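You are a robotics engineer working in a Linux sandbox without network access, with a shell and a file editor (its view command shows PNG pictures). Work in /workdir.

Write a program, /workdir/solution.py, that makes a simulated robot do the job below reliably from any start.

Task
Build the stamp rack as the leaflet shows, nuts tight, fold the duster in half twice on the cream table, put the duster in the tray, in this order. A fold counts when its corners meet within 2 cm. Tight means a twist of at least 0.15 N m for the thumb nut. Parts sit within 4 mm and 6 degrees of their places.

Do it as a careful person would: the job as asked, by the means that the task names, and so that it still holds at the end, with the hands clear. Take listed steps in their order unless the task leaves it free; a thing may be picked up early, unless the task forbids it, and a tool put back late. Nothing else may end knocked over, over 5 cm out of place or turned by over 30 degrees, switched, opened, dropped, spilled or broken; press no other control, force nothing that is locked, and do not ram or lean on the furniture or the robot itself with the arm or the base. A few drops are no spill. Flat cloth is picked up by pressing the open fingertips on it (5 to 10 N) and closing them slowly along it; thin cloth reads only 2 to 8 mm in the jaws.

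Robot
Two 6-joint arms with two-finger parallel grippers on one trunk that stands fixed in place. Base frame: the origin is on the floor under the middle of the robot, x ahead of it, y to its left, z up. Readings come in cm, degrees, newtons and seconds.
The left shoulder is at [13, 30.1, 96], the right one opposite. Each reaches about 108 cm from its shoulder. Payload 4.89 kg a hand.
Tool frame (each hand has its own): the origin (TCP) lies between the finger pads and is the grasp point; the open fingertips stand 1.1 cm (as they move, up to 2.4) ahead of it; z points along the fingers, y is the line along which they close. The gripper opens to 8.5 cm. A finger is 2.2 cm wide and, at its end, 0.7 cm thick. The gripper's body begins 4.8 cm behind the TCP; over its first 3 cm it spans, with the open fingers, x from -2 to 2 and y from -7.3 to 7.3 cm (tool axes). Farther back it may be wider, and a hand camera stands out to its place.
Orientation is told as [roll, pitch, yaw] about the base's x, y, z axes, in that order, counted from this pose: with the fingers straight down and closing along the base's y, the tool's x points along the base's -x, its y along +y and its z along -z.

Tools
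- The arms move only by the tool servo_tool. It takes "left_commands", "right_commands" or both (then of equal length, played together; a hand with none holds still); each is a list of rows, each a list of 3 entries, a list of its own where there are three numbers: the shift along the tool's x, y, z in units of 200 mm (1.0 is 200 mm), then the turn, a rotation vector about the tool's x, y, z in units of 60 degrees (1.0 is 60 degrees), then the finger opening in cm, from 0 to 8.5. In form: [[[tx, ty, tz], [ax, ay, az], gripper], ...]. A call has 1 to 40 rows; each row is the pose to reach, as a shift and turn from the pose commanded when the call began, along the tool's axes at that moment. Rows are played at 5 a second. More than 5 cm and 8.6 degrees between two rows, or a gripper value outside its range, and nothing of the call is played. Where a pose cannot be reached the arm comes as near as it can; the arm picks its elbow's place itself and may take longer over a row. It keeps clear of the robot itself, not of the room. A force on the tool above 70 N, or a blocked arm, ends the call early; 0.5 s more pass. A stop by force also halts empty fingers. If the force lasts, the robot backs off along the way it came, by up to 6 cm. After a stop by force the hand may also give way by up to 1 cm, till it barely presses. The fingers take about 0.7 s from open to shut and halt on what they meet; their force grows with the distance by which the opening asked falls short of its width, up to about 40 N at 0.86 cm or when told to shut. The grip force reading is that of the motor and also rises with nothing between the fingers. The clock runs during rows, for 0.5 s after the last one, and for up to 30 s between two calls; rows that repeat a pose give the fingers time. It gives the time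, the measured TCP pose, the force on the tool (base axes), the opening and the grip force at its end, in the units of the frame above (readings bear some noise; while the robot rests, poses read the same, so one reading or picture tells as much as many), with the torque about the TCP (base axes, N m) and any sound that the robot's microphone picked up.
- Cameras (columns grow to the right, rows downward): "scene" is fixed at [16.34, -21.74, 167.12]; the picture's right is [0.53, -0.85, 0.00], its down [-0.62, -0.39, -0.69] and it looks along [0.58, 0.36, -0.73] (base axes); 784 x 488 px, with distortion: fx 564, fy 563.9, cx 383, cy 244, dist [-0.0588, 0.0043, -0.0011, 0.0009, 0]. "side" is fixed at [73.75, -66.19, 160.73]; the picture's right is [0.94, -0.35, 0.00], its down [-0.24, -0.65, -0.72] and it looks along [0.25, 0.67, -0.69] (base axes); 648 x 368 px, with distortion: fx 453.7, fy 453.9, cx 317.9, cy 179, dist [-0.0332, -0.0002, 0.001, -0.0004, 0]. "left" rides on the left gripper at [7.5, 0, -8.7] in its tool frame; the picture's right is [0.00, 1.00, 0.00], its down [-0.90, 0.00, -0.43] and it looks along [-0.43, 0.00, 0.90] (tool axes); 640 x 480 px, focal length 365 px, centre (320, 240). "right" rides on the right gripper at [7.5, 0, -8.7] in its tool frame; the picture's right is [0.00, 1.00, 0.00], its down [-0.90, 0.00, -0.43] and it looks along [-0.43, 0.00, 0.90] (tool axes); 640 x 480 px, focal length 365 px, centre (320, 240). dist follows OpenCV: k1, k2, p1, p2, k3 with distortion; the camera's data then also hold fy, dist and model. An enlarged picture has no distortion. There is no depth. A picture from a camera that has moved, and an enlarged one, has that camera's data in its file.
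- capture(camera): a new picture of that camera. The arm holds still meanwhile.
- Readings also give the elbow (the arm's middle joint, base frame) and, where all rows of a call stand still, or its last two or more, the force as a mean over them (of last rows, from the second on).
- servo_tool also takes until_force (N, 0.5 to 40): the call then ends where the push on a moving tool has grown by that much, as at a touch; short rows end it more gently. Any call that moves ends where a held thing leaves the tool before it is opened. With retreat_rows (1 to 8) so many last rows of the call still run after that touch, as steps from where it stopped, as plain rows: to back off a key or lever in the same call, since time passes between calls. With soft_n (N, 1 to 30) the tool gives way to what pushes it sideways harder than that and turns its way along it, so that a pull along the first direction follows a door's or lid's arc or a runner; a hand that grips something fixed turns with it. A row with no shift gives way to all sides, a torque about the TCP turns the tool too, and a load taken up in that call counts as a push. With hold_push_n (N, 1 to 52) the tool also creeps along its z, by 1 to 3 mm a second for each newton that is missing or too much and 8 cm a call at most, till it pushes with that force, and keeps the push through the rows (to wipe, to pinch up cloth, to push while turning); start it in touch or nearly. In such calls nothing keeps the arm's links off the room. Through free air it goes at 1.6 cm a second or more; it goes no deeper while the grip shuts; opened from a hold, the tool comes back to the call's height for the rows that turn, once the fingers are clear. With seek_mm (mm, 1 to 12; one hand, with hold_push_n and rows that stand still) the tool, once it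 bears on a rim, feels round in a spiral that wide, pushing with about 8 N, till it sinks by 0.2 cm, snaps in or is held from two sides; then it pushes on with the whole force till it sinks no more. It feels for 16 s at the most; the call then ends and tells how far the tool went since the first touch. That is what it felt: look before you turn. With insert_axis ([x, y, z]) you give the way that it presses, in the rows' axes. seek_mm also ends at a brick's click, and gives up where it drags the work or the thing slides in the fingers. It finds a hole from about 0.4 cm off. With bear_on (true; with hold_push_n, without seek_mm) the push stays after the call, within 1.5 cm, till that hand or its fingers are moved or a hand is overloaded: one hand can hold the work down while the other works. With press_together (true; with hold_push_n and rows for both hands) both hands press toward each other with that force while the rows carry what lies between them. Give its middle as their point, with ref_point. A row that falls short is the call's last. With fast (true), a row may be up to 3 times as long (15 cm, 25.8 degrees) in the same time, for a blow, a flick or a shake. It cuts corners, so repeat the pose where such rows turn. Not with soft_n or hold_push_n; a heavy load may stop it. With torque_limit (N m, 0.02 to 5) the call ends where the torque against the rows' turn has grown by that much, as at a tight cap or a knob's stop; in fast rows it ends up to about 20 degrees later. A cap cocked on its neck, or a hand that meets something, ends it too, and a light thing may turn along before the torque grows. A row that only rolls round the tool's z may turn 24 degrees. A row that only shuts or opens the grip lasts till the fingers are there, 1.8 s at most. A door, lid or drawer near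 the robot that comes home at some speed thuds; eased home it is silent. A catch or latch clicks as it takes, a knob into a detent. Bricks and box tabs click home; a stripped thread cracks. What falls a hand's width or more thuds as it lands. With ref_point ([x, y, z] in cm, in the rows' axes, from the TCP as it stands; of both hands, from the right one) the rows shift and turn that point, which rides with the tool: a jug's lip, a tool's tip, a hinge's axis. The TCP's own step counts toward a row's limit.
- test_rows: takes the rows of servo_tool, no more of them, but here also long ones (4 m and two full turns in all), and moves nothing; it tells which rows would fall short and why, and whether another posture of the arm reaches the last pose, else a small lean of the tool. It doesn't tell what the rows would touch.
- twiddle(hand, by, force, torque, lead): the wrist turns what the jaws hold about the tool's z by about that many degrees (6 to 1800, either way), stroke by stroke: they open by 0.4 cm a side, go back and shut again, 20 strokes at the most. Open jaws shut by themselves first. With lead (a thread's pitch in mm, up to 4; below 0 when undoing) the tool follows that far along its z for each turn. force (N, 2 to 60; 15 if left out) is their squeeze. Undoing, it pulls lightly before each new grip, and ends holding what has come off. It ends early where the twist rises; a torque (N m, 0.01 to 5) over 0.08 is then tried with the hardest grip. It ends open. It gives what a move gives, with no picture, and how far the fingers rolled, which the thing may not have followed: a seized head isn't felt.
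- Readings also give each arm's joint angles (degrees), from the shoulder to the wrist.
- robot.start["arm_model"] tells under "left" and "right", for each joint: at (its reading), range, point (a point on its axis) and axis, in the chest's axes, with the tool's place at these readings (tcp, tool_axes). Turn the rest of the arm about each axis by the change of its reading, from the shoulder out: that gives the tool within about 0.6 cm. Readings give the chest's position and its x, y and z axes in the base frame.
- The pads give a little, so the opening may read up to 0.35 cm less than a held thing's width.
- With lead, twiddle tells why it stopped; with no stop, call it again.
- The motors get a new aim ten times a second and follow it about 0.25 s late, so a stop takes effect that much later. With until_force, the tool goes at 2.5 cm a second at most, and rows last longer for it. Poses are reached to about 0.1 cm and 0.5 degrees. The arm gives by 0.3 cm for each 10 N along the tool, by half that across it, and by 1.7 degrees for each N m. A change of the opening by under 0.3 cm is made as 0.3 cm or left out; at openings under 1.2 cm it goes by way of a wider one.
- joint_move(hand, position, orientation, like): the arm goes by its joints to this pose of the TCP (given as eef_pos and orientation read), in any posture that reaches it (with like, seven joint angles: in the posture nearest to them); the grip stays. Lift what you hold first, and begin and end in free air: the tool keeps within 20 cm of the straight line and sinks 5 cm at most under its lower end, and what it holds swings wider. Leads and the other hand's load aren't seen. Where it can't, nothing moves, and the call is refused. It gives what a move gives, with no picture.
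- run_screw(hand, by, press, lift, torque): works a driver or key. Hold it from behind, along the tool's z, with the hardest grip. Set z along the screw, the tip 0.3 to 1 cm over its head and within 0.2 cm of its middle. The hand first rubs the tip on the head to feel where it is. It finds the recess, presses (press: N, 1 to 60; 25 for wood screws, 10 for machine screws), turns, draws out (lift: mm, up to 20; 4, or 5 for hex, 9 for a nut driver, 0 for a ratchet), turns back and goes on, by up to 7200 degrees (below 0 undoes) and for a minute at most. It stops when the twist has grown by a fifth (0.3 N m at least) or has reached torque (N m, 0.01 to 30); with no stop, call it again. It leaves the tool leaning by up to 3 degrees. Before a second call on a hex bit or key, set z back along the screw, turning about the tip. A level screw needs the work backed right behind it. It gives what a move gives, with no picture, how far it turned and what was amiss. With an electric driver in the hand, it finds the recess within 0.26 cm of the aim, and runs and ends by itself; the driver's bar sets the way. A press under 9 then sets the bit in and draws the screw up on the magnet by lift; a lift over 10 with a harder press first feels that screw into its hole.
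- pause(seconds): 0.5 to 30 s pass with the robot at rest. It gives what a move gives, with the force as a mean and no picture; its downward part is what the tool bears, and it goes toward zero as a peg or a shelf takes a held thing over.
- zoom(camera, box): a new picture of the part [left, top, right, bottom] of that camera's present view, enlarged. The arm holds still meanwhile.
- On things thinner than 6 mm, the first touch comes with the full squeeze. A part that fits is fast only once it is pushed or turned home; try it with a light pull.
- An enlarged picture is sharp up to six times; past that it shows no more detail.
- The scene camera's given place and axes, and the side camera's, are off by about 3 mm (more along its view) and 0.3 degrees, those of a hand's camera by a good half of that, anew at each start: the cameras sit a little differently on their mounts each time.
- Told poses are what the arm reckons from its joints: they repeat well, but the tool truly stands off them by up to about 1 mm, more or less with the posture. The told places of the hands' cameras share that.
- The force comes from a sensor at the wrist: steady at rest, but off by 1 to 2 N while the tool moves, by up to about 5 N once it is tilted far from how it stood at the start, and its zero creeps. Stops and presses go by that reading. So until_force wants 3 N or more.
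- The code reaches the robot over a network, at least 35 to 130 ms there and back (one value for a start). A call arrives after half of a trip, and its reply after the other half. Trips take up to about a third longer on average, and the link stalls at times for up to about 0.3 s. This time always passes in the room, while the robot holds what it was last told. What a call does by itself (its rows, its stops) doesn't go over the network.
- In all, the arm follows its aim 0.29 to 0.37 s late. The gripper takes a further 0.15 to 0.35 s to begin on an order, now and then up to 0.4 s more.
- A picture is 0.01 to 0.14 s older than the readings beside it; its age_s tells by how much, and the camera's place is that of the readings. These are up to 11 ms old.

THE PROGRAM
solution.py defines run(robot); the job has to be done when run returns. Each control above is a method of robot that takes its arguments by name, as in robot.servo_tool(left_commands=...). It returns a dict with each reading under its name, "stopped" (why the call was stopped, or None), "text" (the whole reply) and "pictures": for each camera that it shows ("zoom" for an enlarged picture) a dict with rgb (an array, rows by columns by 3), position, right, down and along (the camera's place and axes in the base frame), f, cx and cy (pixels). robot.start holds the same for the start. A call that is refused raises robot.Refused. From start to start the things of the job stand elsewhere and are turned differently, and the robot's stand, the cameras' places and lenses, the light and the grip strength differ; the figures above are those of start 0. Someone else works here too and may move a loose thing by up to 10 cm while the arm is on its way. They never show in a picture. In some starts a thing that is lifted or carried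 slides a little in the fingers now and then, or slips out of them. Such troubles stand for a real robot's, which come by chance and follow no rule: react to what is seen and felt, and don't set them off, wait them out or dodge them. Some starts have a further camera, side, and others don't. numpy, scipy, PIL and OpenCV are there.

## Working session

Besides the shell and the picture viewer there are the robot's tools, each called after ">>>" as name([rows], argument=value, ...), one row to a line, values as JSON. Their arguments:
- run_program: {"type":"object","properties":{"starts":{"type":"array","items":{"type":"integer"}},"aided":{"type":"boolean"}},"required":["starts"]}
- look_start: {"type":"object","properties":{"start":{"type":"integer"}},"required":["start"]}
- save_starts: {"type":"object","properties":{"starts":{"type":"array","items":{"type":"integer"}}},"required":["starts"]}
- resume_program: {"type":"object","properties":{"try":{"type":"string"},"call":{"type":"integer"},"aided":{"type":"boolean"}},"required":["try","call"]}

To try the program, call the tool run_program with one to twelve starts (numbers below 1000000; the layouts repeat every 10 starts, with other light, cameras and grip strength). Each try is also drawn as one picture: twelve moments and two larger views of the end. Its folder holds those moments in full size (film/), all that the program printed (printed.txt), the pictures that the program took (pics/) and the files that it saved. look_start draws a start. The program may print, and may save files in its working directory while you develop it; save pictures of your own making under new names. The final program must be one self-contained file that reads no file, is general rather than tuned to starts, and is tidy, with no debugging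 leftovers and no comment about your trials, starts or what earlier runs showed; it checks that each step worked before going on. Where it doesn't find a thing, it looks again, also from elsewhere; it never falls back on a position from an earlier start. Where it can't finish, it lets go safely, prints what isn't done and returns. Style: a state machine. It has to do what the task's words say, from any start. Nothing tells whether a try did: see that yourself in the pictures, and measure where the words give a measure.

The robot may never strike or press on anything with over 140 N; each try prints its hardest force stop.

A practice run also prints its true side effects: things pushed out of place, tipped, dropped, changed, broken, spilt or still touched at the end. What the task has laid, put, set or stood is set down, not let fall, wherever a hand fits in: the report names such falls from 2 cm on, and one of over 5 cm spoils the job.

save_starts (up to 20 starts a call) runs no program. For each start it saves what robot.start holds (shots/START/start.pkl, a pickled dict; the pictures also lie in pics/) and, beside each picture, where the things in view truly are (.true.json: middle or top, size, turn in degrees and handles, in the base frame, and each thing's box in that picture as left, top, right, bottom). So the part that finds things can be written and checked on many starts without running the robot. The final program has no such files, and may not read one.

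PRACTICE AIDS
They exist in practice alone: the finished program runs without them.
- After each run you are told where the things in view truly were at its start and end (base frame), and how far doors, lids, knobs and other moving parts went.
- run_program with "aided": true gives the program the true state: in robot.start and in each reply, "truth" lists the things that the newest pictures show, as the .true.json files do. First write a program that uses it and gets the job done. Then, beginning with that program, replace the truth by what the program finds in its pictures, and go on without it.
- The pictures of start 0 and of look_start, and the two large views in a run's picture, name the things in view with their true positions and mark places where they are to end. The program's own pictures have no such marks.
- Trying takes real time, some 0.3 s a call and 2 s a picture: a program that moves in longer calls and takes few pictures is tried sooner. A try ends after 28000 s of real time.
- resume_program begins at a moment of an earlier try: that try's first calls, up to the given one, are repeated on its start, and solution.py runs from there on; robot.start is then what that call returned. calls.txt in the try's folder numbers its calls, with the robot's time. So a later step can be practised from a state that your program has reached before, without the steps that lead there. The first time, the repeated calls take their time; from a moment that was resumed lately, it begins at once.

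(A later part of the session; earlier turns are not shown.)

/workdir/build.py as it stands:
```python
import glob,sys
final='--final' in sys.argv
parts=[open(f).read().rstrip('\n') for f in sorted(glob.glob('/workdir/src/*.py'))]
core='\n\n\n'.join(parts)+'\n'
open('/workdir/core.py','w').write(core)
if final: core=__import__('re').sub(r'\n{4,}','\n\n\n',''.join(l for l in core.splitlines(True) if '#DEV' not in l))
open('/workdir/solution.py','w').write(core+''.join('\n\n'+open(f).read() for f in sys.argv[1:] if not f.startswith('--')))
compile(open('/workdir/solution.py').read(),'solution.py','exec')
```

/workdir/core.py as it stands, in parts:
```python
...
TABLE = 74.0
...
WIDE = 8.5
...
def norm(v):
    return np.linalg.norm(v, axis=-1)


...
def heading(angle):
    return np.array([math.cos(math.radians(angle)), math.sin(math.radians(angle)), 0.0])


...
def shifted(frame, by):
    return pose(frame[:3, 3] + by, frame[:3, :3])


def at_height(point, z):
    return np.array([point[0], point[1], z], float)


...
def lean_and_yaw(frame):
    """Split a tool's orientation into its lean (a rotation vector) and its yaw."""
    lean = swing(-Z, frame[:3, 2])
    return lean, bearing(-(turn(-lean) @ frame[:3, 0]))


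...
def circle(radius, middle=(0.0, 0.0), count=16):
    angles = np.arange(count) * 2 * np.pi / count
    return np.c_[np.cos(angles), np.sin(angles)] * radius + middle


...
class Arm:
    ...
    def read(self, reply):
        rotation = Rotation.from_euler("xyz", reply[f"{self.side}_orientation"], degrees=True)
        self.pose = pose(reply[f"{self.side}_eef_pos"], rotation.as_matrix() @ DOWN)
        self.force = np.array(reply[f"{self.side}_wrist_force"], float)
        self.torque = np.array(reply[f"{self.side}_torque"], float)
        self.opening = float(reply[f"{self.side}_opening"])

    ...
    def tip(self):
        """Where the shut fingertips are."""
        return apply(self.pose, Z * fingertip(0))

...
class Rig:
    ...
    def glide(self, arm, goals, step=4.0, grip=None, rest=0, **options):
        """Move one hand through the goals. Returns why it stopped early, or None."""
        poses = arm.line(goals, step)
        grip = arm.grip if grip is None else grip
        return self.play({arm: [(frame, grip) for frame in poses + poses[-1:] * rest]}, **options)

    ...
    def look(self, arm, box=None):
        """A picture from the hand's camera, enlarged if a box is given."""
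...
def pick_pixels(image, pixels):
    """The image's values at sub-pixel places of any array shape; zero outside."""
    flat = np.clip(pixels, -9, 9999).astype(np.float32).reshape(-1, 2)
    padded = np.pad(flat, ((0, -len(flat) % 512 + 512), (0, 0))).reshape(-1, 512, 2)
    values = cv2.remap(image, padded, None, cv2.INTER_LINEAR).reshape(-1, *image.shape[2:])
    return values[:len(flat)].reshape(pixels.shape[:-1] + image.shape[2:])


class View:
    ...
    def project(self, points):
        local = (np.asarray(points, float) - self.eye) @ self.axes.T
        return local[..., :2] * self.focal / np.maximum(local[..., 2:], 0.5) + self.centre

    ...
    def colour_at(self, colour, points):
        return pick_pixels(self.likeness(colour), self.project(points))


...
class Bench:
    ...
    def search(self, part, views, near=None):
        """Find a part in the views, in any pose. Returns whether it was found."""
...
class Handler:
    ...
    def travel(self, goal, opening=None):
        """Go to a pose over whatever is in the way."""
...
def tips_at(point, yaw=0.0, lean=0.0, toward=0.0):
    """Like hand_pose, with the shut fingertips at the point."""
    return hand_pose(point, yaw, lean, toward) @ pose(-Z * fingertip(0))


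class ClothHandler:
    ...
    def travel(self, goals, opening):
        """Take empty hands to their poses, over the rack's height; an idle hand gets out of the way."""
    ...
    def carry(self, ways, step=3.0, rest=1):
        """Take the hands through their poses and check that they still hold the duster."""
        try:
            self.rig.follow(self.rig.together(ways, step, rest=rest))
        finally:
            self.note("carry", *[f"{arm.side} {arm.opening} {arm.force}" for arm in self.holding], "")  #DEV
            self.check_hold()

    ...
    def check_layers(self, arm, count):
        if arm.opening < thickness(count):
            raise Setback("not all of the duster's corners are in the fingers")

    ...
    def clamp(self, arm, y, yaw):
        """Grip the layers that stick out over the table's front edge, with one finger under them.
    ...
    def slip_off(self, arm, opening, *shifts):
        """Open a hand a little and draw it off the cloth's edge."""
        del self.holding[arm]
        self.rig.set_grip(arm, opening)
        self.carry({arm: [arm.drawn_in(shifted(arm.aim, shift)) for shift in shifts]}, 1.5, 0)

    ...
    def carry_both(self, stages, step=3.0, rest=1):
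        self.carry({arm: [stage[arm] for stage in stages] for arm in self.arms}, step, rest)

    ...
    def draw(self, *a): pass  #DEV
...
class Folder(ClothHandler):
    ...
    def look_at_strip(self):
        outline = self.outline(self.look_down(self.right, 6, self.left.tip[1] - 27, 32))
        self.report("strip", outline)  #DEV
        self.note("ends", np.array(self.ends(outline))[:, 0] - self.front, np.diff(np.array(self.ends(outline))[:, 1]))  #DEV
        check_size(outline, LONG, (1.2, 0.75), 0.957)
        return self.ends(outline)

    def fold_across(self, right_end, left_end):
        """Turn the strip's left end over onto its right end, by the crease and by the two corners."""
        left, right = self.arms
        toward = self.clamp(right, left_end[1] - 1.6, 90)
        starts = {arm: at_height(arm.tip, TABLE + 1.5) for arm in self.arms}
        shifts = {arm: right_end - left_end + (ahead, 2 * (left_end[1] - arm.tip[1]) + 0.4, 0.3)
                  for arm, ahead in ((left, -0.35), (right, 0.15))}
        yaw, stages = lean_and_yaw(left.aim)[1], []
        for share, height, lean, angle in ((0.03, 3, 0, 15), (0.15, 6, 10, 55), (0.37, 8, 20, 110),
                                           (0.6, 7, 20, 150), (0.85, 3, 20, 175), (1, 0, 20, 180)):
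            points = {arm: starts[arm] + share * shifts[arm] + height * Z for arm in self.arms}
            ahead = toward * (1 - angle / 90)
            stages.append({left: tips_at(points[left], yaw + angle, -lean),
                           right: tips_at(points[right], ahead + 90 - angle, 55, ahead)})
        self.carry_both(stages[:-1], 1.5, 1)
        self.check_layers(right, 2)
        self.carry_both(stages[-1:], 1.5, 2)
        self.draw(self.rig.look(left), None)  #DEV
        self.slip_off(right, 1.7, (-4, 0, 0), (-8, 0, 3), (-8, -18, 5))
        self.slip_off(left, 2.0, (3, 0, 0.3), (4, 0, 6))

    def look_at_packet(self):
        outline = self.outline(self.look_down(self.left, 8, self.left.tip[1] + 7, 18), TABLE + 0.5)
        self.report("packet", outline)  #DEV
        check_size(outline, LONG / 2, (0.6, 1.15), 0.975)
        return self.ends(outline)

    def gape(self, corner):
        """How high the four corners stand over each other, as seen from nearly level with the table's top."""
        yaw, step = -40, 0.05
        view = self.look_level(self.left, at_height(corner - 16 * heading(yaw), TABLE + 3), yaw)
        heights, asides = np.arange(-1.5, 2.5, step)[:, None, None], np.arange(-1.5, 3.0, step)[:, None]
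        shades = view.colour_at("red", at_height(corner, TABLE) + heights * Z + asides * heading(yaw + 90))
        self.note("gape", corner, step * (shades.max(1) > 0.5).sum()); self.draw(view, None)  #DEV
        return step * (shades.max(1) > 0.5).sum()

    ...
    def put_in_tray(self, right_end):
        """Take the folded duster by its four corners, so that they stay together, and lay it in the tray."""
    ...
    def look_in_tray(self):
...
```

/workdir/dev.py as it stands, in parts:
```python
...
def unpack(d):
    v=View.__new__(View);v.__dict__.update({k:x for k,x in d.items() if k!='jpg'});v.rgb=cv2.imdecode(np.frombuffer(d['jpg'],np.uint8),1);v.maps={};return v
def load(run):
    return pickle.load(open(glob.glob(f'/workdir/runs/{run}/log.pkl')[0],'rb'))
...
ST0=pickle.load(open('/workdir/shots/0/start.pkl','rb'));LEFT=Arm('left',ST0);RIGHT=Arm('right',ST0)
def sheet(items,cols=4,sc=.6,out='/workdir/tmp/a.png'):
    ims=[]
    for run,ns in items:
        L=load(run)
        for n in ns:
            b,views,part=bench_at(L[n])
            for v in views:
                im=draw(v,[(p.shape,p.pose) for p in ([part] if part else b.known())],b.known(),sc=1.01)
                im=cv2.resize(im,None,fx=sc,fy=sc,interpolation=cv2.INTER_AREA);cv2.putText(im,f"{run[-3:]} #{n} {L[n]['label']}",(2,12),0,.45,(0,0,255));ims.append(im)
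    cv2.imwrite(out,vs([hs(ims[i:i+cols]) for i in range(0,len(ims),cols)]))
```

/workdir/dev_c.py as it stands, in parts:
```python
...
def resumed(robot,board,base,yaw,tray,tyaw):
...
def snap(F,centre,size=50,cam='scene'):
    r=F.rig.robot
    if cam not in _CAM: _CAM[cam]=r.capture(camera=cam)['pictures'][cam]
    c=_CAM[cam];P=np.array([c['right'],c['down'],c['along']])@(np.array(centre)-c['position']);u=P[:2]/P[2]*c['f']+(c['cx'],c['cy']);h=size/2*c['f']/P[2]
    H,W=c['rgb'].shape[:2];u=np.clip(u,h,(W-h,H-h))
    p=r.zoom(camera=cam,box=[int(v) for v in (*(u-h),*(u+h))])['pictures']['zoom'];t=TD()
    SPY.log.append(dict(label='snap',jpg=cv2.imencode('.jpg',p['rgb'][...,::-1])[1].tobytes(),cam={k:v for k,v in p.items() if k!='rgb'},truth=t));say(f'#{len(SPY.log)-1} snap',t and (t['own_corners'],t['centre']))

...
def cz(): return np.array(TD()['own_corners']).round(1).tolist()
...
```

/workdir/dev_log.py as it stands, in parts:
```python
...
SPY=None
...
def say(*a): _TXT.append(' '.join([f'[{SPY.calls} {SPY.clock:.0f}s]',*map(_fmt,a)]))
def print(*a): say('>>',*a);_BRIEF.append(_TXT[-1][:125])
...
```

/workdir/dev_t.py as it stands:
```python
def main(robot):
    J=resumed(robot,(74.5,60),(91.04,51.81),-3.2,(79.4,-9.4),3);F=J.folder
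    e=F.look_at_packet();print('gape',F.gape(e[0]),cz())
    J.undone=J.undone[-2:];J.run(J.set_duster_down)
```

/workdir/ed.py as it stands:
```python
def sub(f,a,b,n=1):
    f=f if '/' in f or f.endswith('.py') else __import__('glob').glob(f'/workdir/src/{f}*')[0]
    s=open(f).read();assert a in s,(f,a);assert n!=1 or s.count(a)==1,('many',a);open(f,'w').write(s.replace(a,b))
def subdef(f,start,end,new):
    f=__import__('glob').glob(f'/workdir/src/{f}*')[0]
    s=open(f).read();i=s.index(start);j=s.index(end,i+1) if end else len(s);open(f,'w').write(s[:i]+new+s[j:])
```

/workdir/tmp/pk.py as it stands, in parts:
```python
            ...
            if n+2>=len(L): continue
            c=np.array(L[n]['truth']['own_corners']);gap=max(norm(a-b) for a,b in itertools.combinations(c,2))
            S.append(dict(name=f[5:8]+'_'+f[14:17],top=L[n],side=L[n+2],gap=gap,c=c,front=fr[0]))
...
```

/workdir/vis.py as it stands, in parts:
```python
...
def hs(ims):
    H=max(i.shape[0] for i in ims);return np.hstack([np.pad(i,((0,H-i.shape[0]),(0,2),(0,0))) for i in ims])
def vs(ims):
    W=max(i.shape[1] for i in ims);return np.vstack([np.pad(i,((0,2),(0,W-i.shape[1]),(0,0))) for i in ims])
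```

>>> resume_program(try="050_start177", call=157, aided=true)

```text
start 177: the program ran to its end; ended at 1609 s after 592 calls; force stops 0; side effects: none; picture: runs/065_start177/film.png
truly, at the start (base frame, cm): stamp rack base middle [91.1, 51.8, 75.1], turned -93.0 degrees; small ink pad middle [90.8, 69.1, 74.8], turned -94.0 degrees; rack post middle [81.5, 69.0, 80.0], turned -90.0 degrees; rack post middle [81.5, 51.0, 80.0], turned -90.0 degrees; slotted bar middle [67.5, 60.0, 76.9], turned -90.0 degrees; round stamp middle [80.5, 60.0, 78.5], turned -90.0 degrees; round stamp middle [61.3, 59.9, 76.9], turned 66.0 degrees; round stamp middle [80.5, 64.6, 78.5], turned -90.0 degrees; thumb nut middle [93.1, 76.1, 74.7], turned 141.0 degrees; thumb nut middle [82.5, 54.9, 76.3], turned 74.0 degrees; stamp knob middle [78.8, 43.3, 75.1], turned 36.0 degrees; stamp knob middle [74.0, 60.0, 76.7], turned 90.0 degrees; stamp knob middle [77.8, 77.2, 75.1], turned -104.0 degrees; duster middle [85.2, 24.9, 75.8], its own corners [[79.4, 17.8, 74.1], [76.5, 26.5, 74.6], [91.5, 30.0, 74.1], [90.5, 14.0, 74.1]], 33% lying open; cream table top [98.5, 29.0, 74.0], turned -90.0 degrees; duster tray top [80.0, -9.5, 74.4], turned -87.0 degrees
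truly, at the end (base frame, cm): stamp rack base middle [91.1, 51.8, 75.1], turned -93.0 degrees; small ink pad middle [90.8, 69.1, 74.8], turned -94.0 degrees; rack post middle [81.5, 69.0, 80.0], turned -90.0 degrees; rack post middle [81.5, 51.0, 80.0], turned -90.0 degrees; slotted bar middle [67.5, 60.0, 76.9], turned -90.0 degrees; round stamp middle [80.5, 60.0, 78.5], turned -90.0 degrees; round stamp middle [61.3, 59.9, 76.9], turned 66.0 degrees; round stamp middle [80.5, 64.6, 78.5], turned -90.0 degrees; thumb nut middle [93.1, 76.1, 74.7], turned 141.0 degrees; thumb nut middle [82.5, 54.9, 76.3], turned 74.0 degrees; stamp knob middle [66.5, 84.1, 75.1], turned 33.0 degrees; stamp knob middle [74.0, 60.0, 76.7], turned 90.0 degrees; stamp knob middle [77.8, 77.2, 75.1], turned -104.0 degrees; duster middle [83.1, -8.7, 74.8], its own corners [[78.1, -17.2, 74.5], [78.1, -17.3, 76.2], [78.2, -17.5, 75.0], [77.9, -17.7, 74.9]], 26% lying open; cream table top [98.5, 29.0, 74.0], turned -90.0 degrees; duster tray top [80.0, -9.5, 74.4], turned -87.0 degrees
[539 1489s] >> view 24 732 35.5x21.6 [18.2 18.4 34.  35.4 38.6 39.8]
[556 1532s] >> strip 419 35.8x12.5 [ 0.9  1.3 34.9 35.  35.3 35.4]
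[572 1567s] >> packet 215 17.6x12.8 [0.3 0.7 0.8 1.  1.1 1.7]
[591 1606s] >> tray 210 17.5x12.8 [0.4 0.6 0.7 1.2 1.4 1.7]
[592 1609s] >> The job is done.
[592 1609s] >> END real 2599 pics 153
```

```bash
cd /workdir && grep -E ">>|gape|== (lift|spread|fold_once)|hang " runs/065_start177/log.txt | cut -c1-150
```

```text
[2 334s] >> packet 216 18.0x12.7 [0.5 0.6 0.9 2.6 2.7 2.7]
[4 338s] gape [57.08  6.93 74.5 ] 2.10
[4 338s] >> gape 2.10 [[57.2, 7.6, 74.1], [57.5, 7.2, 74.1], [58.1, 7.3, 74.1], [58.2, 7.9, 76.6]]
[13 353s] >> view 0 213 17.8x12.5 [0.5 0.6 0.9 2.6 2.7 2.7]
[13 353s] == lift_duster
[22 376s] hang left [16, 16, 18, 20]
[35 399s] hang right [2, 20, 29, 39]
[55 444s] == lift_duster
[64 464s] hang left [2, 18, 30, 37]
[77 487s] hang right [1, 22, 29, 38]
[95 526s] == spread
[112 568s] >> view 24 742 35.5x22.0 [19.1 19.4 33.5 35.6 39.2 39.8]
[112 568s] == fold_once
[129 606s] >> strip 423 36.2x12.5 [ 0.9  2.4 35.2 35.2 35.3 35.3]
[145 640s] >> packet 213 17.6x12.7 [0.7 0.7 0.8 2.7 3.  3.4]
[147 644s] gape [57.03  7.51 74.5 ] 1.90
[147 644s] >> fold_twice: a corner of the folded duster stands off the others
[156 659s] >> view 0 213 17.6x12.6 [0.7 0.7 0.8 2.7 3.  3.4]
[156 659s] == lift_duster
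[165 678s] hang left [0, 1, 33, 34]
[178 704s] hang right [2, 3, 30, 30]
[191 728s] hang left [0, 21, 30, 38]
[203 748s] hang left [0, 21, 30, 38]
[222 789s] == spread
[241 832s] >> view 24 847 35.6x24.6 [21.6 24.4 34.3 35.5 40.8 42.8]
[251 851s] >> smoothed 24 852 35.6x24.7 [23.1 24.5 34.8 35.5 42.1 42.8]
[251 851s] == fold_once
[268 888s] >> strip 420 35.8x12.5 [ 0.9  2.4 35.2 35.3 35.3 35.3]
[284 923s] >> packet 216 17.8x12.7 [0.4 0.7 0.7 2.7 2.8 2.9]
[286 927s] gape [57.09  7.22 74.5 ] 2.30
[286 927s] >> fold_twice: a corner of the folded duster stands off the others
[293 940s] >> view 0 214 17.7x12.6 [0.4 0.7 0.7 2.7 2.8 2.9]
[293 940s] == lift_duster
[302 959s] hang left [0, 1, 3, 23]
[315 980s] hang right [7, 21, 26, 34]
[333 1025s] == spread
[350 1066s] >> view 24 814 35.4x24.3 [22.7 24.4 33.9 35.3 40.8 42.9]
[360 1089s] >> smoothed 24 818 35.4x24.4 [23.2 24.5 33.7 35.3 40.9 42.9]
[360 1089s] == fold_once
[377 1128s] >> strip 411 36.0x12.2 [ 0.6  1.3 34.2 34.7 35.2 35.7]
[377 1128s] >> fold_once: the folded duster is out of shape (36.0 by 12.2 cm)
[385 1151s] >> view 0 140 15.1x12.5 [2.2 2.9 4.5 5.5 6.2 7.7]
[385 1151s] == lift_duster
[394 1169s] hang left [10, 11, 35, 36]
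[407 1192s] hang right [1, 2, 30, 30]
[423 1225s] hang left [4, 14, 33, 36]
[444 1274s] == lift_duster
[453 1293s] hang left [4, 12, 28, 35]
[466 1315s] hang right [1, 13, 29, 36]
[485 1360s] == lift_duster
[494 1386s] hang left [3, 17, 31, 37]
[507 1408s] hang right [3, 12, 22, 34]
[524 1449s] == spread
[539 1489s] >> view 24 732 35.5x21.6 [18.2 18.4 34.  35.4 38.6 39.8]
[539 1489s] == fold_once
[556 1532s] >> strip 419 35.8x12.5 [ 0.9  1.3 34.9 35.  35.3 35.4]
[572 1567s] >> packet 215 17.6x12.8 [0.3 0.7 0.8 1.  1.1 1.7]
[574 1571s] gape [57.31  7.21 74.5 ] 1.05
[591 1606s] >> tray 210 17.5x12.8 [0.4 0.6 0.7 1.2 1.4 1.7]
[592 1609s] >> The job is done.
[592 1609s] >> END real 2599 pics 153
```

```bash
cd /workdir && export PYTHONPATH=$PYTHONPATH:/workdir && cat > tmp/gp.py <<'EOF'
from dev import *
import re
ims=[]
for f in sorted(sum([glob.glob(f'runs/{a}*/log.txt') for a in sys.argv[1:]],[])):
    T=open(f).read().splitlines();L=load(f.split('/')[1])
    for i,l in enumerate(T):
        m=re.search(r'\] gape \[(.*)\] (.*)',l)
        if not m: continue
        corner=np.array(m.group(1).split(),float);e=L[int(re.search(r'#(\d+)',T[i+1]).group(1))];v=unpack(e['views'][0]);c=np.array(e['truth']['own_corners'])
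        gap=max(norm(a-b) for a,b in itertools.combinations(c,2))
        h,a=np.arange(3.5,-2,-.025)[:,None,None],np.arange(7,-2.6,-.025)[:,None]
        P=at_height(corner,TABLE)+h*Z+a*heading(50)
        im=np.ascontiguousarray(pick_pixels(v.rgb,v.project(P))[...,::-1]);sh=(v.colour_at('red',P)>.5).astype(np.uint8)
        cv2.drawContours(im,cv2.findContours(sh,cv2.RETR_LIST,cv2.CHAIN_APPROX_NONE)[0],-1,(255,255,0),1)
        for q in c:
            d=q-v.eye;p=v.eye+d*((corner-v.eye)@heading(-40))/(d@heading(-40));cv2.circle(im,(int((7-(p-corner)@heading(50))*40),int((77.5-p[2])*40)),2,(0,255,0),-1)
        cv2.putText(im,f"{f[5:8]}_{f[14:17]} gap {gap:.1f} dz {np.ptp(c[:,2]):.1f} gape {m.group(2)}",(2,12),0,.45,(255,0,0));ims.append(im)
        print(f[5:17],f'{gap:.1f} dz {np.ptp(c[:,2]):.1f}',m.group(2),(c-at_height(corner,74)).round(1).tolist())
cv2.imwrite('tmp/a.png',vs([hs(ims[i:i+4]) for i in range(0,len(ims),4)]))
cv2.imwrite('tmp/b.png',v.rgb[::-1,::-1,::-1])
EOF
python3 tmp/gp.py 065; grep -E "#.*area|clamped" runs/065_start177/log.txt | grep -B2 -A3 -E "area 4[12][0-9] 3[56]" | cut -c1-170
```

```text
065_start177 2.7 dz 2.5 2.10 [[0.1, 0.7, 0.1], [0.4, 0.3, 0.1], [1.0, 0.4, 0.1], [1.1, 1.0, 2.6]]
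065_start177 3.4 dz 2.3 1.90 [[0.5, 0.2, 0.6], [0.1, -0.2, 0.2], [0.9, -0.0, 0.1], [1.9, 1.6, 2.4]]
065_start177 2.9 dz 2.3 2.30 [[0.5, 0.2, 0.5], [0.5, -0.2, 0.4], [1.1, -0.0, 0.1], [2.5, 0.5, 2.4]]
065_start177 1.7 dz 1.6 1.05 [[0.9, 0.1, 0.1], [0.3, 0.2, 1.7], [0.5, 0.1, 0.7], [0.4, -0.2, 0.7]]
[114 573s] #29 area 316 23.0x22.1 ([[61.9, 41.7, 74.1], [62.1, 6.1, 74.1], [81.1, 7.5, 74.6], [81.2, 41.0, 75.4]], 0.87)
[115 573s] #30 area 329 23.5x21.6 ([[61.9, 41.7, 74.1], [62.1, 6.1, 74.1], [81.1, 7.5, 74.6], [81.2, 41.0, 75.4]], 0.87)
[129 606s] #31 area 423 36.2x12.5 ([[56.5, 42.4, 74.3], [57.4, 7.1, 74.0], [58.3, 7.1, 74.1], [58.2, 42.3, 72.6]], 0.49)
[134 616s] clamped 5 0.32 [8.4 0.4 2.5]
[145 640s] #35 area 213 17.6x12.7 ([[57.5, 7.7, 74.6], [57.1, 7.3, 74.2], [57.9, 7.5, 74.1], [58.9, 9.1, 76.4]], 0.26)
[152 655s] #38 area 128 17.7x7.5 ([[57.5, 7.7, 74.6], [57.1, 7.3, 74.2], [57.9, 7.5, 74.1], [58.9, 9.1, 76.4]], 0.26)
--
[253 856s] #64 area 351 24.7x23.2 ([[59.9, 42.0, 74.5], [60.9, 6.5, 74.8], [85.4, 7.6, 74.4], [83.0, 42.3, 75.8]], 1.0)
[254 856s] #65 area 370 24.7x24.0 ([[59.9, 42.0, 74.5], [60.9, 6.5, 74.8], [85.4, 7.6, 74.4], [83.0, 42.3, 75.8]], 1.0)
[268 888s] #66 area 420 35.8x12.5 ([[56.5, 42.4, 74.0], [57.5, 7.2, 74.7], [58.1, 7.1, 74.1], [58.4, 42.4, 72.6]], 0.49)
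[273 899s] clamped 5 0.32 [ 8.6 -0.3  0.2]
[284 923s] #70 area 216 17.8x12.7 ([[57.6, 7.4, 74.5], [57.6, 7.0, 74.4], [58.2, 7.2, 74.1], [59.6, 7.7, 76.4]], 0.26)
[291 937s] #73 area 59 17.6x3.6 ([[57.6, 7.4, 74.5], [57.6, 7.0, 74.4], [58.2, 7.2, 74.1], [59.6, 7.7, 76.4]], 0.26)
--
[362 1094s] #91 area 340 24.0x23.2 ([[83.6, 41.6, 74.1], [86.7, 8.0, 74.1], [62.5, 4.2, 74.1], [60.5, 39.4, 74.1]], 0.97)
[363 1094s] #92 area 351 24.6x23.4 ([[83.6, 41.6, 74.1], [86.7, 8.0, 74.1], [62.5, 4.2, 74.1], [60.5, 39.4, 74.1]], 0.97)
[377 1128s] #93 area 411 36.0x12.2 ([[57.8, 43.0, 74.1], [57.7, 7.8, 74.7], [57.9, 7.3, 74.9], [58.6, 42.0, 74.3]], 0.48)
[385 1151s] #95 area 140 15.1x12.5 ([[79.4, 27.1, 74.5], [73.4, 22.3, 74.1], [76.3, 22.6, 74.1], [77.5, 26.7, 75.5]], 0.18)
[387 1155s] #96 area 139 17.1x11.4 ([[79.4, 27.1, 74.5], [73.4, 22.3, 74.1], [76.3, 22.6, 74.1], [77.5, 26.7, 75.5]], 0.18)
[441 1269s] #107 area 421 36.2x19.7 ([[64.1, 17.8, 74.1], [78.7, 38.8, 74.2], [69.9, 38.4, 74.5], [81.6, 9.6, 75.8]], 0.5)
[446 1277s] #109 area 210 30.5x16.5 ([[64.1, 17.8, 74.1], [78.8, 38.6, 74.4], [69.8, 38.5, 74.5], [81.6, 9.6, 75.7]], 0.51)
[483 1354s] #117 area 411 42.7x20.0 ([[82.6, 2.9, 74.7], [62.9, 30.7, 74.1], [81.4, 45.0, 77.1], [69.4, 23.5, 74.2]], 0.48)
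[487 1364s] #118 area 176 18.3x18.1 ([[82.6, 2.9, 74.7], [62.9, 30.7, 74.1], [82.1, 45.2, 74.4], [69.4, 23.5, 74.2]], 0.5)
--
[541 1494s] #129 area 320 23.5x21.4 ([[80.8, 7.9, 75.0], [81.4, 41.9, 74.2], [63.2, 42.3, 74.6], [62.4, 6.9, 74.8]], 0.86)
[542 1494s] #130 area 331 23.7x21.7 ([[80.8, 7.9, 75.0], [81.4, 41.9, 74.2], [63.2, 42.3, 74.6], [62.4, 6.9, 74.8]], 0.86)
[556 1532s] #131 area 419 35.8x12.5 ([[58.1, 7.5, 74.1], [57.2, 42.8, 73.3], [56.4, 42.4, 74.3], [57.7, 7.4, 74.9]], 0.49)
[561 1543s] clamped 5 0.28 [ 6.8 -1.7  4.7]
[572 1567s] #135 area 215 17.6x12.8 ([[58.2, 7.3, 74.1], [57.6, 7.4, 75.7], [57.8, 7.3, 74.7], [57.7, 7.0, 74.7]], 0.26)
[581 1585s] clamped 0 0.59 [ 2.1 -2.3  2.9]
```

View /workdir/tmp/a.png

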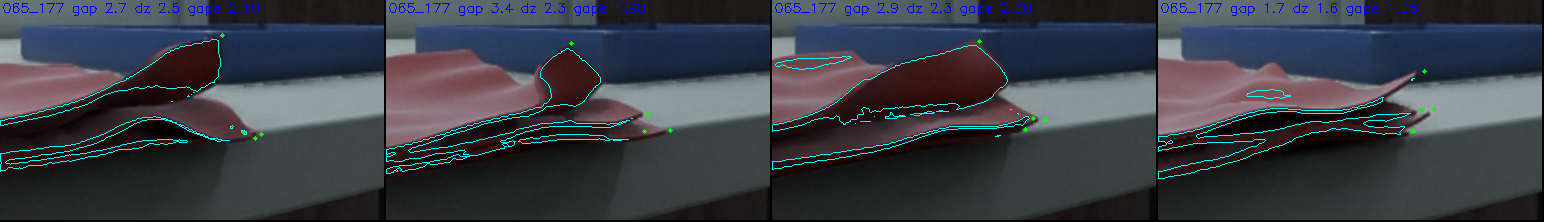

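```bash
cd /workdir && export PYTHONPATH=$PYTHONPATH:/workdir && python3 - <<'EOF'
from ed import *
open('dev_t.py','w').write('''def main(robot):
    SPY.wall=500
    J=resumed(robot,(74.5,60),(91.04,51.81),-3.2,(79.4,-9.4),3);F=J.folder;arm=F.right
    e=F.look_at_packet()
    for lean,up,ahead in ((85,8,2.5),):
        F.travel({},WIDE)
        F.clamp(arm,e[0][1]+1.8,-90);home=arm.aim;p=arm.tip
        F.carry({arm:[tips_at(p+(1,0,4),-90,60),tips_at(p+(ahead,0,up),-90,lean)]},1.5,5)
        F.draw(F.rig.look(arm),None);snap(F,p+(3,5,3),25)
        F.carry({arm:[tips_at(p+(0.5,0,4),-90,70),tips_at(p+(0,0,1.0),-90,65)]},1.5,1)
        F.draw(F.rig.look(arm),None)
        F.slip_off(arm,1.7,(-4,0,0),(-8,0,3),(-8,-18,5))
        try: e=F.look_at_packet()
        except Setback as s: print(s)
        print('gape',F.gape(e[0]),cz())
    F.put_in_tray(e[0]);F.look_in_tray()
''')
EOF
python3 build.py dev_log.py dev_c.py dev_t.py
```

```text
(no output)
```

>>> resume_program(try="050_start177", call=157, aided=true)

```text
start 177: the program ran to its end; ended at 404 s after 38 calls; force stops 0; side effects: none; picture: runs/066_start177/film.png
truly, at the start (base frame, cm): stamp rack base middle [91.1, 51.8, 75.1], turned -93.0 degrees; small ink pad middle [90.8, 69.1, 74.8], turned -94.0 degrees; rack post middle [81.5, 69.0, 80.0], turned -90.0 degrees; rack post middle [81.5, 51.0, 80.0], turned -90.0 degrees; slotted bar middle [67.5, 60.0, 76.9], turned -90.0 degrees; round stamp middle [80.5, 60.0, 78.5], turned -90.0 degrees; round stamp middle [61.3, 59.9, 76.9], turned 66.0 degrees; round stamp middle [80.5, 64.6, 78.5], turned -90.0 degrees; thumb nut middle [93.1, 76.1, 74.7], turned 141.0 degrees; thumb nut middle [82.5, 54.9, 76.3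], turned 74.0 degrees; stamp knob middle [78.8, 43.3, 75.1], turned 36.0 degrees; stamp knob middle [74.0, 60.0, 76.7], turned 90.0 degrees; stamp knob middle [77.8, 77.2, 75.1], turned -104.0 degrees; duster middle [85.2, 24.9, 75.8], its own corners [[79.4, 17.8, 74.1], [76.5, 26.5, 74.6], [91.5, 30.0, 74.1], [90.5, 14.0, 74.1]], 33% lying open; cream table top [98.5, 29.0, 74.0], turned -90.0 degrees; duster tray top [80.0, -9.5, 74.4], turned -87.0 degrees
truly, at the end (base frame, cm): stamp rack base middle [91.1, 51.8, 75.1], turned -93.0 degrees; small ink pad middle [90.8, 69.1, 74.8], turned -94.0 degrees; rack post middle [81.5, 69.0, 80.0], turned -90.0 degrees; rack post middle [81.5, 51.0, 80.0], turned -90.0 degrees; slotted bar middle [67.5, 60.0, 76.9], turned -90.0 degrees; round stamp middle [80.5, 60.0, 78.5], turned -90.0 degrees; round stamp middle [61.3, 59.9, 76.9], turned 66.0 degrees; round stamp middle [80.5, 64.6, 78.5], turned -90.0 degrees; thumb nut middle [93.1, 76.1, 74.7], turned 141.0 degrees; thumb nut middle [82.5, 54.9, 76.3], turned 74.0 degrees; stamp knob middle [66.5, 84.1, 75.1], turned 33.0 degrees; stamp knob middle [74.0, 60.0, 76.7], turned 90.0 degrees; stamp knob middle [77.8, 77.2, 75.1], turned -104.0 degrees; duster middle [81.5, -11.1, 75.1], its own corners [[76.2, -17.5, 74.8], [76.2, -17.6, 74.6], [76.3, -17.4, 74.5], [76.8, -18.0, 76.3]], 23% lying open; cream table top [98.5, 29.0, 74.0], turned -90.0 degrees; duster tray top [80.0, -9.5, 74.4], turned -87.0 degrees
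[19 364s] >> packet 9 4.3x3.5 [0.6 0.6 1.1 1.6 2.  2.3]
[19 364s] >> the folded duster is out of shape (4.3 by 3.5 cm)
[21 368s] >> gape 2.80 [[55.7, 7.7, 74.4], [56.0, 7.6, 73.9], [56.5, 7.4, 73.7], [55.9, 7.3, 75.9]]
[38 404s] >> tray 179 17.0x12.9 [0.2 0.2 0.3 1.7 1.8 2. ]
    ~~~~~~~~~~~~~~^^
  File "solution.py", line 2777, in look_in_tray
    check_size(outline, LONG / 2, (0.6, 1.1), 0.945)
    ~~~~~~~~~~^^^^^^^^^^^^^^^^^^^^^^^^^^^^^^^^^^^^^^
  File "solution.py", line 2551, in check_size
    raise Setback(f"the folded duster is out of shape ({outline.length:.1f} by {outline.width:.1f} cm)")
<run_path>.Setback: the folded duster is out of shape (17.0 by 12.9 cm)

[38 404s] >> END real 135 pics 15
```

```bash
cd /workdir && export PYTHONPATH=$PYTHONPATH:/workdir && grep -E "#|clamped" runs/066_start177/log.txt | cut -c1-150; python3 cs.py -4 066_177:2,3,4,5,6,8,10,12,15
```

```text
[2 334s] #0 area 216 17.9x12.7 ([[57.2, 7.6, 74.1], [57.5, 7.2, 74.1], [58.1, 7.3, 74.1], [58.2, 7.9, 76.6]], 0.26)
[6 344s] #1 - ([[57.2, 7.6, 74.1], [57.5, 7.2, 74.1], [58.1, 7.3, 74.1], [58.2, 7.9, 76.6]], 0.26)
[8 347s] clamped 0 0.53 [ 1.9 -2.2  5.1]
[9 347s] #2 - ([[56.8, 7.6, 75.5], [57.1, 7.2, 75.2], [57.6, 7.3, 74.7], [56.5, 7.7, 75.9]], 0.26)
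[11 351s] #3 - ([[58.9, 7.6, 82.6], [59.3, 7.2, 82.5], [60.2, 7.4, 82.3], [58.5, 7.7, 82.7]], 0.19)
[13 351s] #4 snap ([[58.9, 7.6, 82.6], [59.3, 7.2, 82.5], [60.2, 7.4, 82.3], [58.5, 7.7, 82.7]], [62.5, 13.3, 77.1])
[15 353s] #5 - ([[56.6, 7.6, 76.3], [56.9, 7.2, 76.0], [57.6, 7.4, 75.6], [56.2, 7.7, 76.6]], 0.22)
[19 364s] #6 area 9 4.3x3.5 ([[55.7, 7.7, 74.4], [56.0, 7.6, 73.9], [56.5, 7.4, 73.7], [55.9, 7.3, 75.9]], 0.22)
[21 368s] #7 - ([[55.7, 7.7, 74.4], [56.0, 7.6, 73.9], [56.5, 7.4, 73.7], [55.9, 7.3, 75.9]], 0.22)
[23 372s] #8 - ([[55.7, 7.7, 74.4], [56.0, 7.6, 73.9], [56.5, 7.4, 73.7], [55.9, 7.3, 75.9]], 0.22)
[26 379s] #9 - ([[55.7, 7.7, 74.4], [56.0, 7.6, 73.9], [56.5, 7.4, 73.7], [55.9, 7.3, 75.9]], 0.22)
[28 383s] clamped 0 0.63 [ 0.9 -2.1  4. ]
[29 383s] #10 - ([[55.3, 7.5, 76.5], [55.5, 7.3, 76.2], [56.1, 7.3, 75.7], [55.1, 7.4, 76.9]], 0.22)
[32 390s] #11 - ([[87.7, -1.1, 102.3], [87.7, -1.2, 102.0], [88.0, -1.3, 101.3], [87.7, -1.1, 102.6]], 0.1)
[34 396s] #12 - ([[77.5, -16.8, 79.2], [77.6, -17.0, 78.9], [78.1, -17.0, 78.3], [77.4, -16.9, 79.6]], 0.22)
[38 404s] #13 - ([[76.2, -17.5, 74.8], [76.2, -17.6, 74.6], [76.3, -17.4, 74.5], [76.8, -18.0, 76.3]], 0.23)
[38 404s] #14 area 179 17.0x12.9 ([[76.2, -17.5, 74.8], [76.2, -17.6, 74.6], [76.3, -17.4, 74.5], [76.8, -18.0, 76.3]], 0.23)Traceback (most recent call last):
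  File "/workdir/cs.py", line 38, in <module>
    ims+=[tile(L[n],f"{r.split('_')[1]}#{n}") for n in ns]
               ~^^^
IndexError: list index out of range
```

View /workdir/tmp/a.png

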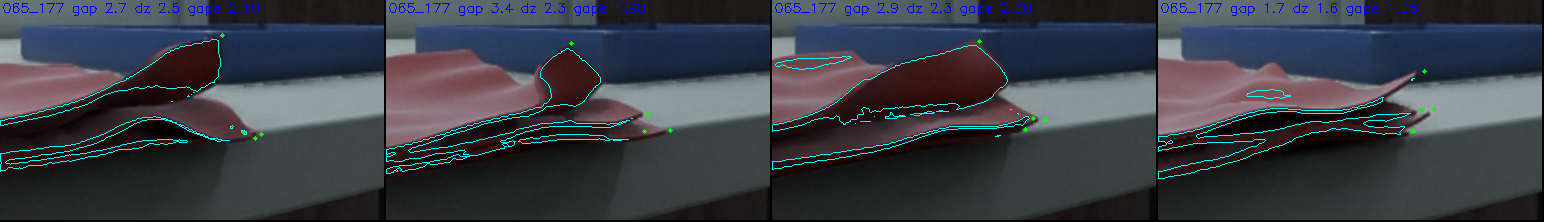

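```bash
cd /workdir && export PYTHONPATH=$PYTHONPATH:/workdir && python3 cs.py -4 066_177:2,3,4,5,7,9,12,13
```

```text
(no output)
```

View /workdir/tmp/a.png

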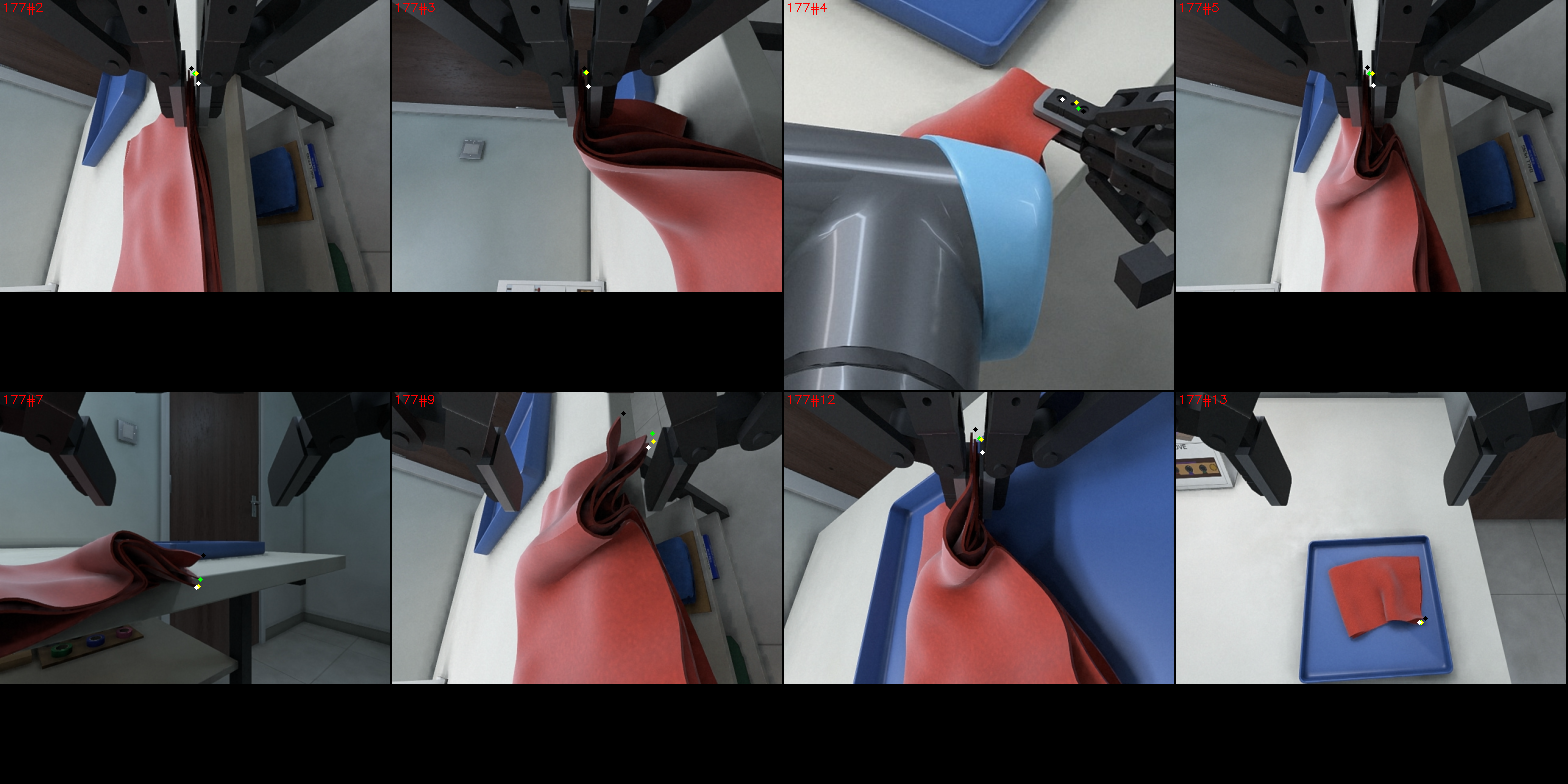

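```bash
cd /workdir && export PYTHONPATH=$PYTHONPATH:/workdir && python3 - <<'EOF'
from ed import *
open('dev_t.py','w').write('''def main(robot):
    SPY.wall=500
    J=resumed(robot,(74.5,60),(91.04,51.81),-3.2,(79.4,-9.4),3);F=J.folder;arm=F.right
    F.carry({F.left:[shifted(F.left.aim,0.7*X)]},0.5)
    e=F.look_at_strip();print(cz())
    F.fold_across(*e)
    e=F.look_at_packet();print('gape',F.gape(e[0]),cz())
    F.put_in_tray(e[0]);F.look_in_tray()
''')
EOF
python3 build.py dev_log.py dev_c.py dev_t.py; grep -n "strip" runs/050_start177/log.txt
```

```text
124:[141 298s] >> strip 426 36.0x12.6 [ 0.6  1.9 35.2 35.3 35.3 35.4]
263:[281 607s] >> strip 421 36.0x12.5 [ 0.8  1.1 34.6 34.8 35.3 35.5]
```

>>> resume_program(try="050_start177", call=141, aided=true)

```text
start 177: the program ran to its end; ended at 375 s after 38 calls; force stops 0; side effects: none; picture: runs/067_start177/film.png
truly, at the start (base frame, cm): stamp rack base middle [91.1, 51.8, 75.1], turned -93.0 degrees; small ink pad middle [90.8, 69.1, 74.8], turned -94.0 degrees; rack post middle [81.5, 69.0, 80.0], turned -90.0 degrees; rack post middle [81.5, 51.0, 80.0], turned -90.0 degrees; slotted bar middle [67.5, 60.0, 76.9], turned -90.0 degrees; round stamp middle [80.5, 60.0, 78.5], turned -90.0 degrees; round stamp middle [61.3, 59.9, 76.9], turned 66.0 degrees; round stamp middle [80.5, 64.6, 78.5], turned -90.0 degrees; thumb nut middle [93.1, 76.1, 74.7], turned 141.0 degrees; thumb nut middle [82.5, 54.9, 76.3], turned 74.0 degrees; stamp knob middle [78.8, 43.3, 75.1], turned 36.0 degrees; stamp knob middle [74.0, 60.0, 76.7], turned 90.0 degrees; stamp knob middle [77.8, 77.2, 75.1], turned -104.0 degrees; duster middle [85.2, 24.9, 75.8], its own corners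 [[79.4, 17.8, 74.1], [76.5, 26.5, 74.6], [91.5, 30.0, 74.1], [90.5, 14.0, 74.1]], 33% lying open; cream table top [98.5, 29.0, 74.0], turned -90.0 degrees; duster tray top [80.0, -9.5, 74.4], turned -87.0 degrees
truly, at the end (base frame, cm): stamp rack base middle [91.1, 51.8, 75.1], turned -93.0 degrees; small ink pad middle [90.8, 69.1, 74.8], turned -94.0 degrees; rack post middle [81.5, 69.0, 80.0], turned -90.0 degrees; rack post middle [81.5, 51.0, 80.0], turned -90.0 degrees; slotted bar middle [67.5, 60.0, 76.9], turned -90.0 degrees; round stamp middle [80.5, 60.0, 78.5], turned -90.0 degrees; round stamp middle [61.3, 59.9, 76.9], turned 66.0 degrees; round stamp middle [80.5, 64.6, 78.5], turned -90.0 degrees; thumb nut middle [93.1, 76.1, 74.7], turned 141.0 degrees; thumb nut middle [82.5, 54.9, 76.3], turned 74.0 degrees; stamp knob middle [66.5, 84.1, 75.1], turned 33.0 degrees; stamp knob middle [74.0, 60.0, 76.7], turned 90.0 degrees; stamp knob middle [77.8, 77.2, 75.1], turned -104.0 degrees; duster middle [82.7, -8.6, 74.8], its own corners [[78.0, -17.4, 74.7], [78.2, -18.1, 74.7], [78.6, -17.7, 74.5], [78.1, -17.2, 76.2]], 27% lying open; cream table top [98.5, 29.0, 74.0], turned -90.0 degrees; duster tray top [80.0, -9.5, 74.4], turned -87.0 degrees
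[3 301s] >> strip 426 36.0x12.5 [ 0.5  0.9 35.4 35.4 35.5 35.5]
[3 301s] >> [[57.2, 42.8, 74.5], [57.8, 7.4, 74.0], [58.3, 7.4, 74.1], [57.7, 42.9, 73.7]]
[19 335s] >> packet 218 17.8x12.8 [0.7 0.8 1.3 1.6 1.9 2.1]
[21 339s] >> gape 1.30 [[57.1, 7.9, 74.3], [57.6, 7.3, 74.1], [58.3, 7.4, 74.1], [57.4, 8.0, 75.9]]
[38 375s] >> tray 212 17.5x12.7 [0.6 0.7 0.7 1.5 1.8 1.8]
[38 375s] >> END real 189 pics 12
```

```bash
cd /workdir && export PYTHONPATH=$PYTHONPATH:/workdir && python3 - <<'EOF'
from ed import *
open('dev_t.py','w').write('''def fold_across(self, right_end, left_end):
        left, right = self.arms
        toward = self.clamp(right, left_end[1] - 1.6, 90)
        starts = {arm: at_height(arm.tip, TABLE + 1.5) for arm in self.arms}
        span=self.span;yaw=lean_and_yaw(left.aim)[1]
        def at(a,r): return tips_at(np.array([right.tip[0],left.tip[1],TABLE+1.0])+r*np.array([math.cos(math.radians(a)),0,math.sin(math.radians(a))]),yaw,-10)
        self.carry({left:[at(25,span-0.3),at(50,span-1)],right:[shifted(right.aim,Z*.9)]*2},1.5)
        say('span',span,self.span)
        s=self.rig.glide(left,[at(50,span+1)],0.15,until_force=3);say(s,self.span,left.force,right.force)
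        self.draw(self.rig.look(right),None)
        self.carry({left:[at(45,span-1)]},1.5,0)
        shifts = {arm: right_end - left_end + (ahead, 2 * (left_end[1] - arm.tip[1]) + 0.1, 0.3)
                  for arm, ahead in ((left, -0.15), (right, 0.35))}
        stages = []
        for share, height, lean, angle in ((0.03, 3, 0, 15), (0.15, 6, 10, 55), (0.37, 8, 20, 110),
                                           (0.6, 7, 20, 150), (0.85, 3, 20, 175), (1, 0, 20, 180)):
            points = {arm: starts[arm] + share * shifts[arm] + height * Z for arm in self.arms}
            ahead = toward * (1 - angle / 90)
            stages.append({left: tips_at(points[left], yaw + angle, -lean),
                           right: tips_at(points[right], ahead + 90 - angle, 55, ahead)})
        self.carry_both(stages[:-1], 1.5, 1)
        self.check_layers(right, 2)
        self.carry_both(stages[-1:], 1.5, 2)
        self.draw(self.rig.look(left), None)  #DEV
        self.slip_off(right, 1.7, (-4, 0, 0), (-8, 0, 3), (-8, -18, 5))
        self.slip_off(left, 2.0, (3, 0, 0.3), (4, 0, 6))
def main(robot):
    SPY.wall=500
    J=resumed(robot,(74.5,60),(91.04,51.81),-3.2,(79.4,-9.4),3);F=J.folder;arm=F.right
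    F.carry({F.left:[shifted(F.left.aim,0.7*X)]},0.5)
    e=F.look_at_strip();print(cz())
    fold_across(F,*e)
    e=F.look_at_packet();print('gape',F.gape(e[0]),cz())
    F.put_in_tray(e[0]);F.look_in_tray()
''')
EOF
python3 build.py dev_log.py dev_c.py dev_t.py
```

```text
(no output)
```

>>> resume_program(try="050_start177", call=141, aided=true)

```text
start 177: the program ran to its end; ended at 341 s after 23 calls; force stops 0; side effects: none; picture: runs/068_start177/film.png
truly, at the start (base frame, cm): stamp rack base middle [91.1, 51.8, 75.1], turned -93.0 degrees; small ink pad middle [90.8, 69.1, 74.8], turned -94.0 degrees; rack post middle [81.5, 69.0, 80.0], turned -90.0 degrees; rack post middle [81.5, 51.0, 80.0], turned -90.0 degrees; slotted bar middle [67.5, 60.0, 76.9], turned -90.0 degrees; round stamp middle [80.5, 60.0, 78.5], turned -90.0 degrees; round stamp middle [61.3, 59.9, 76.9], turned 66.0 degrees; round stamp middle [80.5, 64.6, 78.5], turned -90.0 degrees; thumb nut middle [93.1, 76.1, 74.7], turned 141.0 degrees; thumb nut middle [82.5, 54.9, 76.3], turned 74.0 degrees; stamp knob middle [78.8, 43.3, 75.1], turned 36.0 degrees; stamp knob middle [74.0, 60.0, 76.7], turned 90.0 degrees; stamp knob middle [77.8, 77.2, 75.1], turned -104.0 degrees; duster middle [85.2, 24.9, 75.8], its own corners [[79.4, 17.8, 74.1], [76.5, 26.5, 74.6], [91.5, 30.0, 74.1], [90.5, 14.0, 74.1]], 33% lying open; cream table top [98.5, 29.0, 74.0], turned -90.0 degrees; duster tray top [80.0, -9.5, 74.4], turned -87.0 degrees
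truly, at the end (base frame, cm): stamp rack base middle [91.1, 51.8, 75.1], turned -93.0 degrees; small ink pad middle [90.8, 69.1, 74.8], turned -94.0 degrees; rack post middle [81.5, 69.0, 80.0], turned -90.0 degrees; rack post middle [81.5, 51.0, 80.0], turned -90.0 degrees; slotted bar middle [67.5, 60.0, 76.9], turned -90.0 degrees; round stamp middle [80.5, 60.0, 78.5], turned -90.0 degrees; round stamp middle [61.3, 59.9, 76.9], turned 66.0 degrees; round stamp middle [80.5, 64.6, 78.5], turned -90.0 degrees; thumb nut middle [93.1, 76.1, 74.7], turned 141.0 degrees; thumb nut middle [82.5, 54.9, 76.3], turned 74.0 degrees; stamp knob middle [66.5, 84.1, 75.1], turned 33.0 degrees; stamp knob middle [74.0, 60.0, 76.7], turned 90.0 degrees; stamp knob middle [77.8, 77.2, 75.1], turned -104.0 degrees; duster middle [63.3, 16.5, 74.4], its own corners [[57.5, 7.6, 73.9], [58.5, 8.4, 74.2], [59.2, 8.6, 74.1], [57.5, 7.5, 75.3]], 28% lying open; cream table top [98.5, 29.0, 74.0], turned -90.0 degrees; duster tray top [80.0, -9.5, 74.4], turned -87.0 degrees
[3 301s] >> strip 426 36.0x12.5 [ 0.5  0.8 35.4 35.4 35.6 35.6]
[3 301s] >> [[57.3, 42.8, 74.5], [57.8, 7.4, 74.0], [58.3, 7.4, 74.1], [57.7, 43.0, 73.8]]
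[23 341s] >> packet 228 18.1x13.4 [0.7 1.3 1.4 1.7 2.  2.4]
gape(e[0]),cz())
  File "solution.py", line 2735, in look_at_packet
    check_size(outline, LONG / 2, (0.6, 1.15), 0.975)
    ~~~~~~~~~~^^^^^^^^^^^^^^^^^^^^^^^^^^^^^^^^^^^^^^^
  File "solution.py", line 2551, in check_size
    raise Setback(f"the folded duster is out of shape ({outline.length:.1f} by {outline.width:.1f} cm)")
<run_path>.Setback: the folded duster is out of shape (18.1 by 13.4 cm)

[23 341s] >> END real 124 pics 6
```

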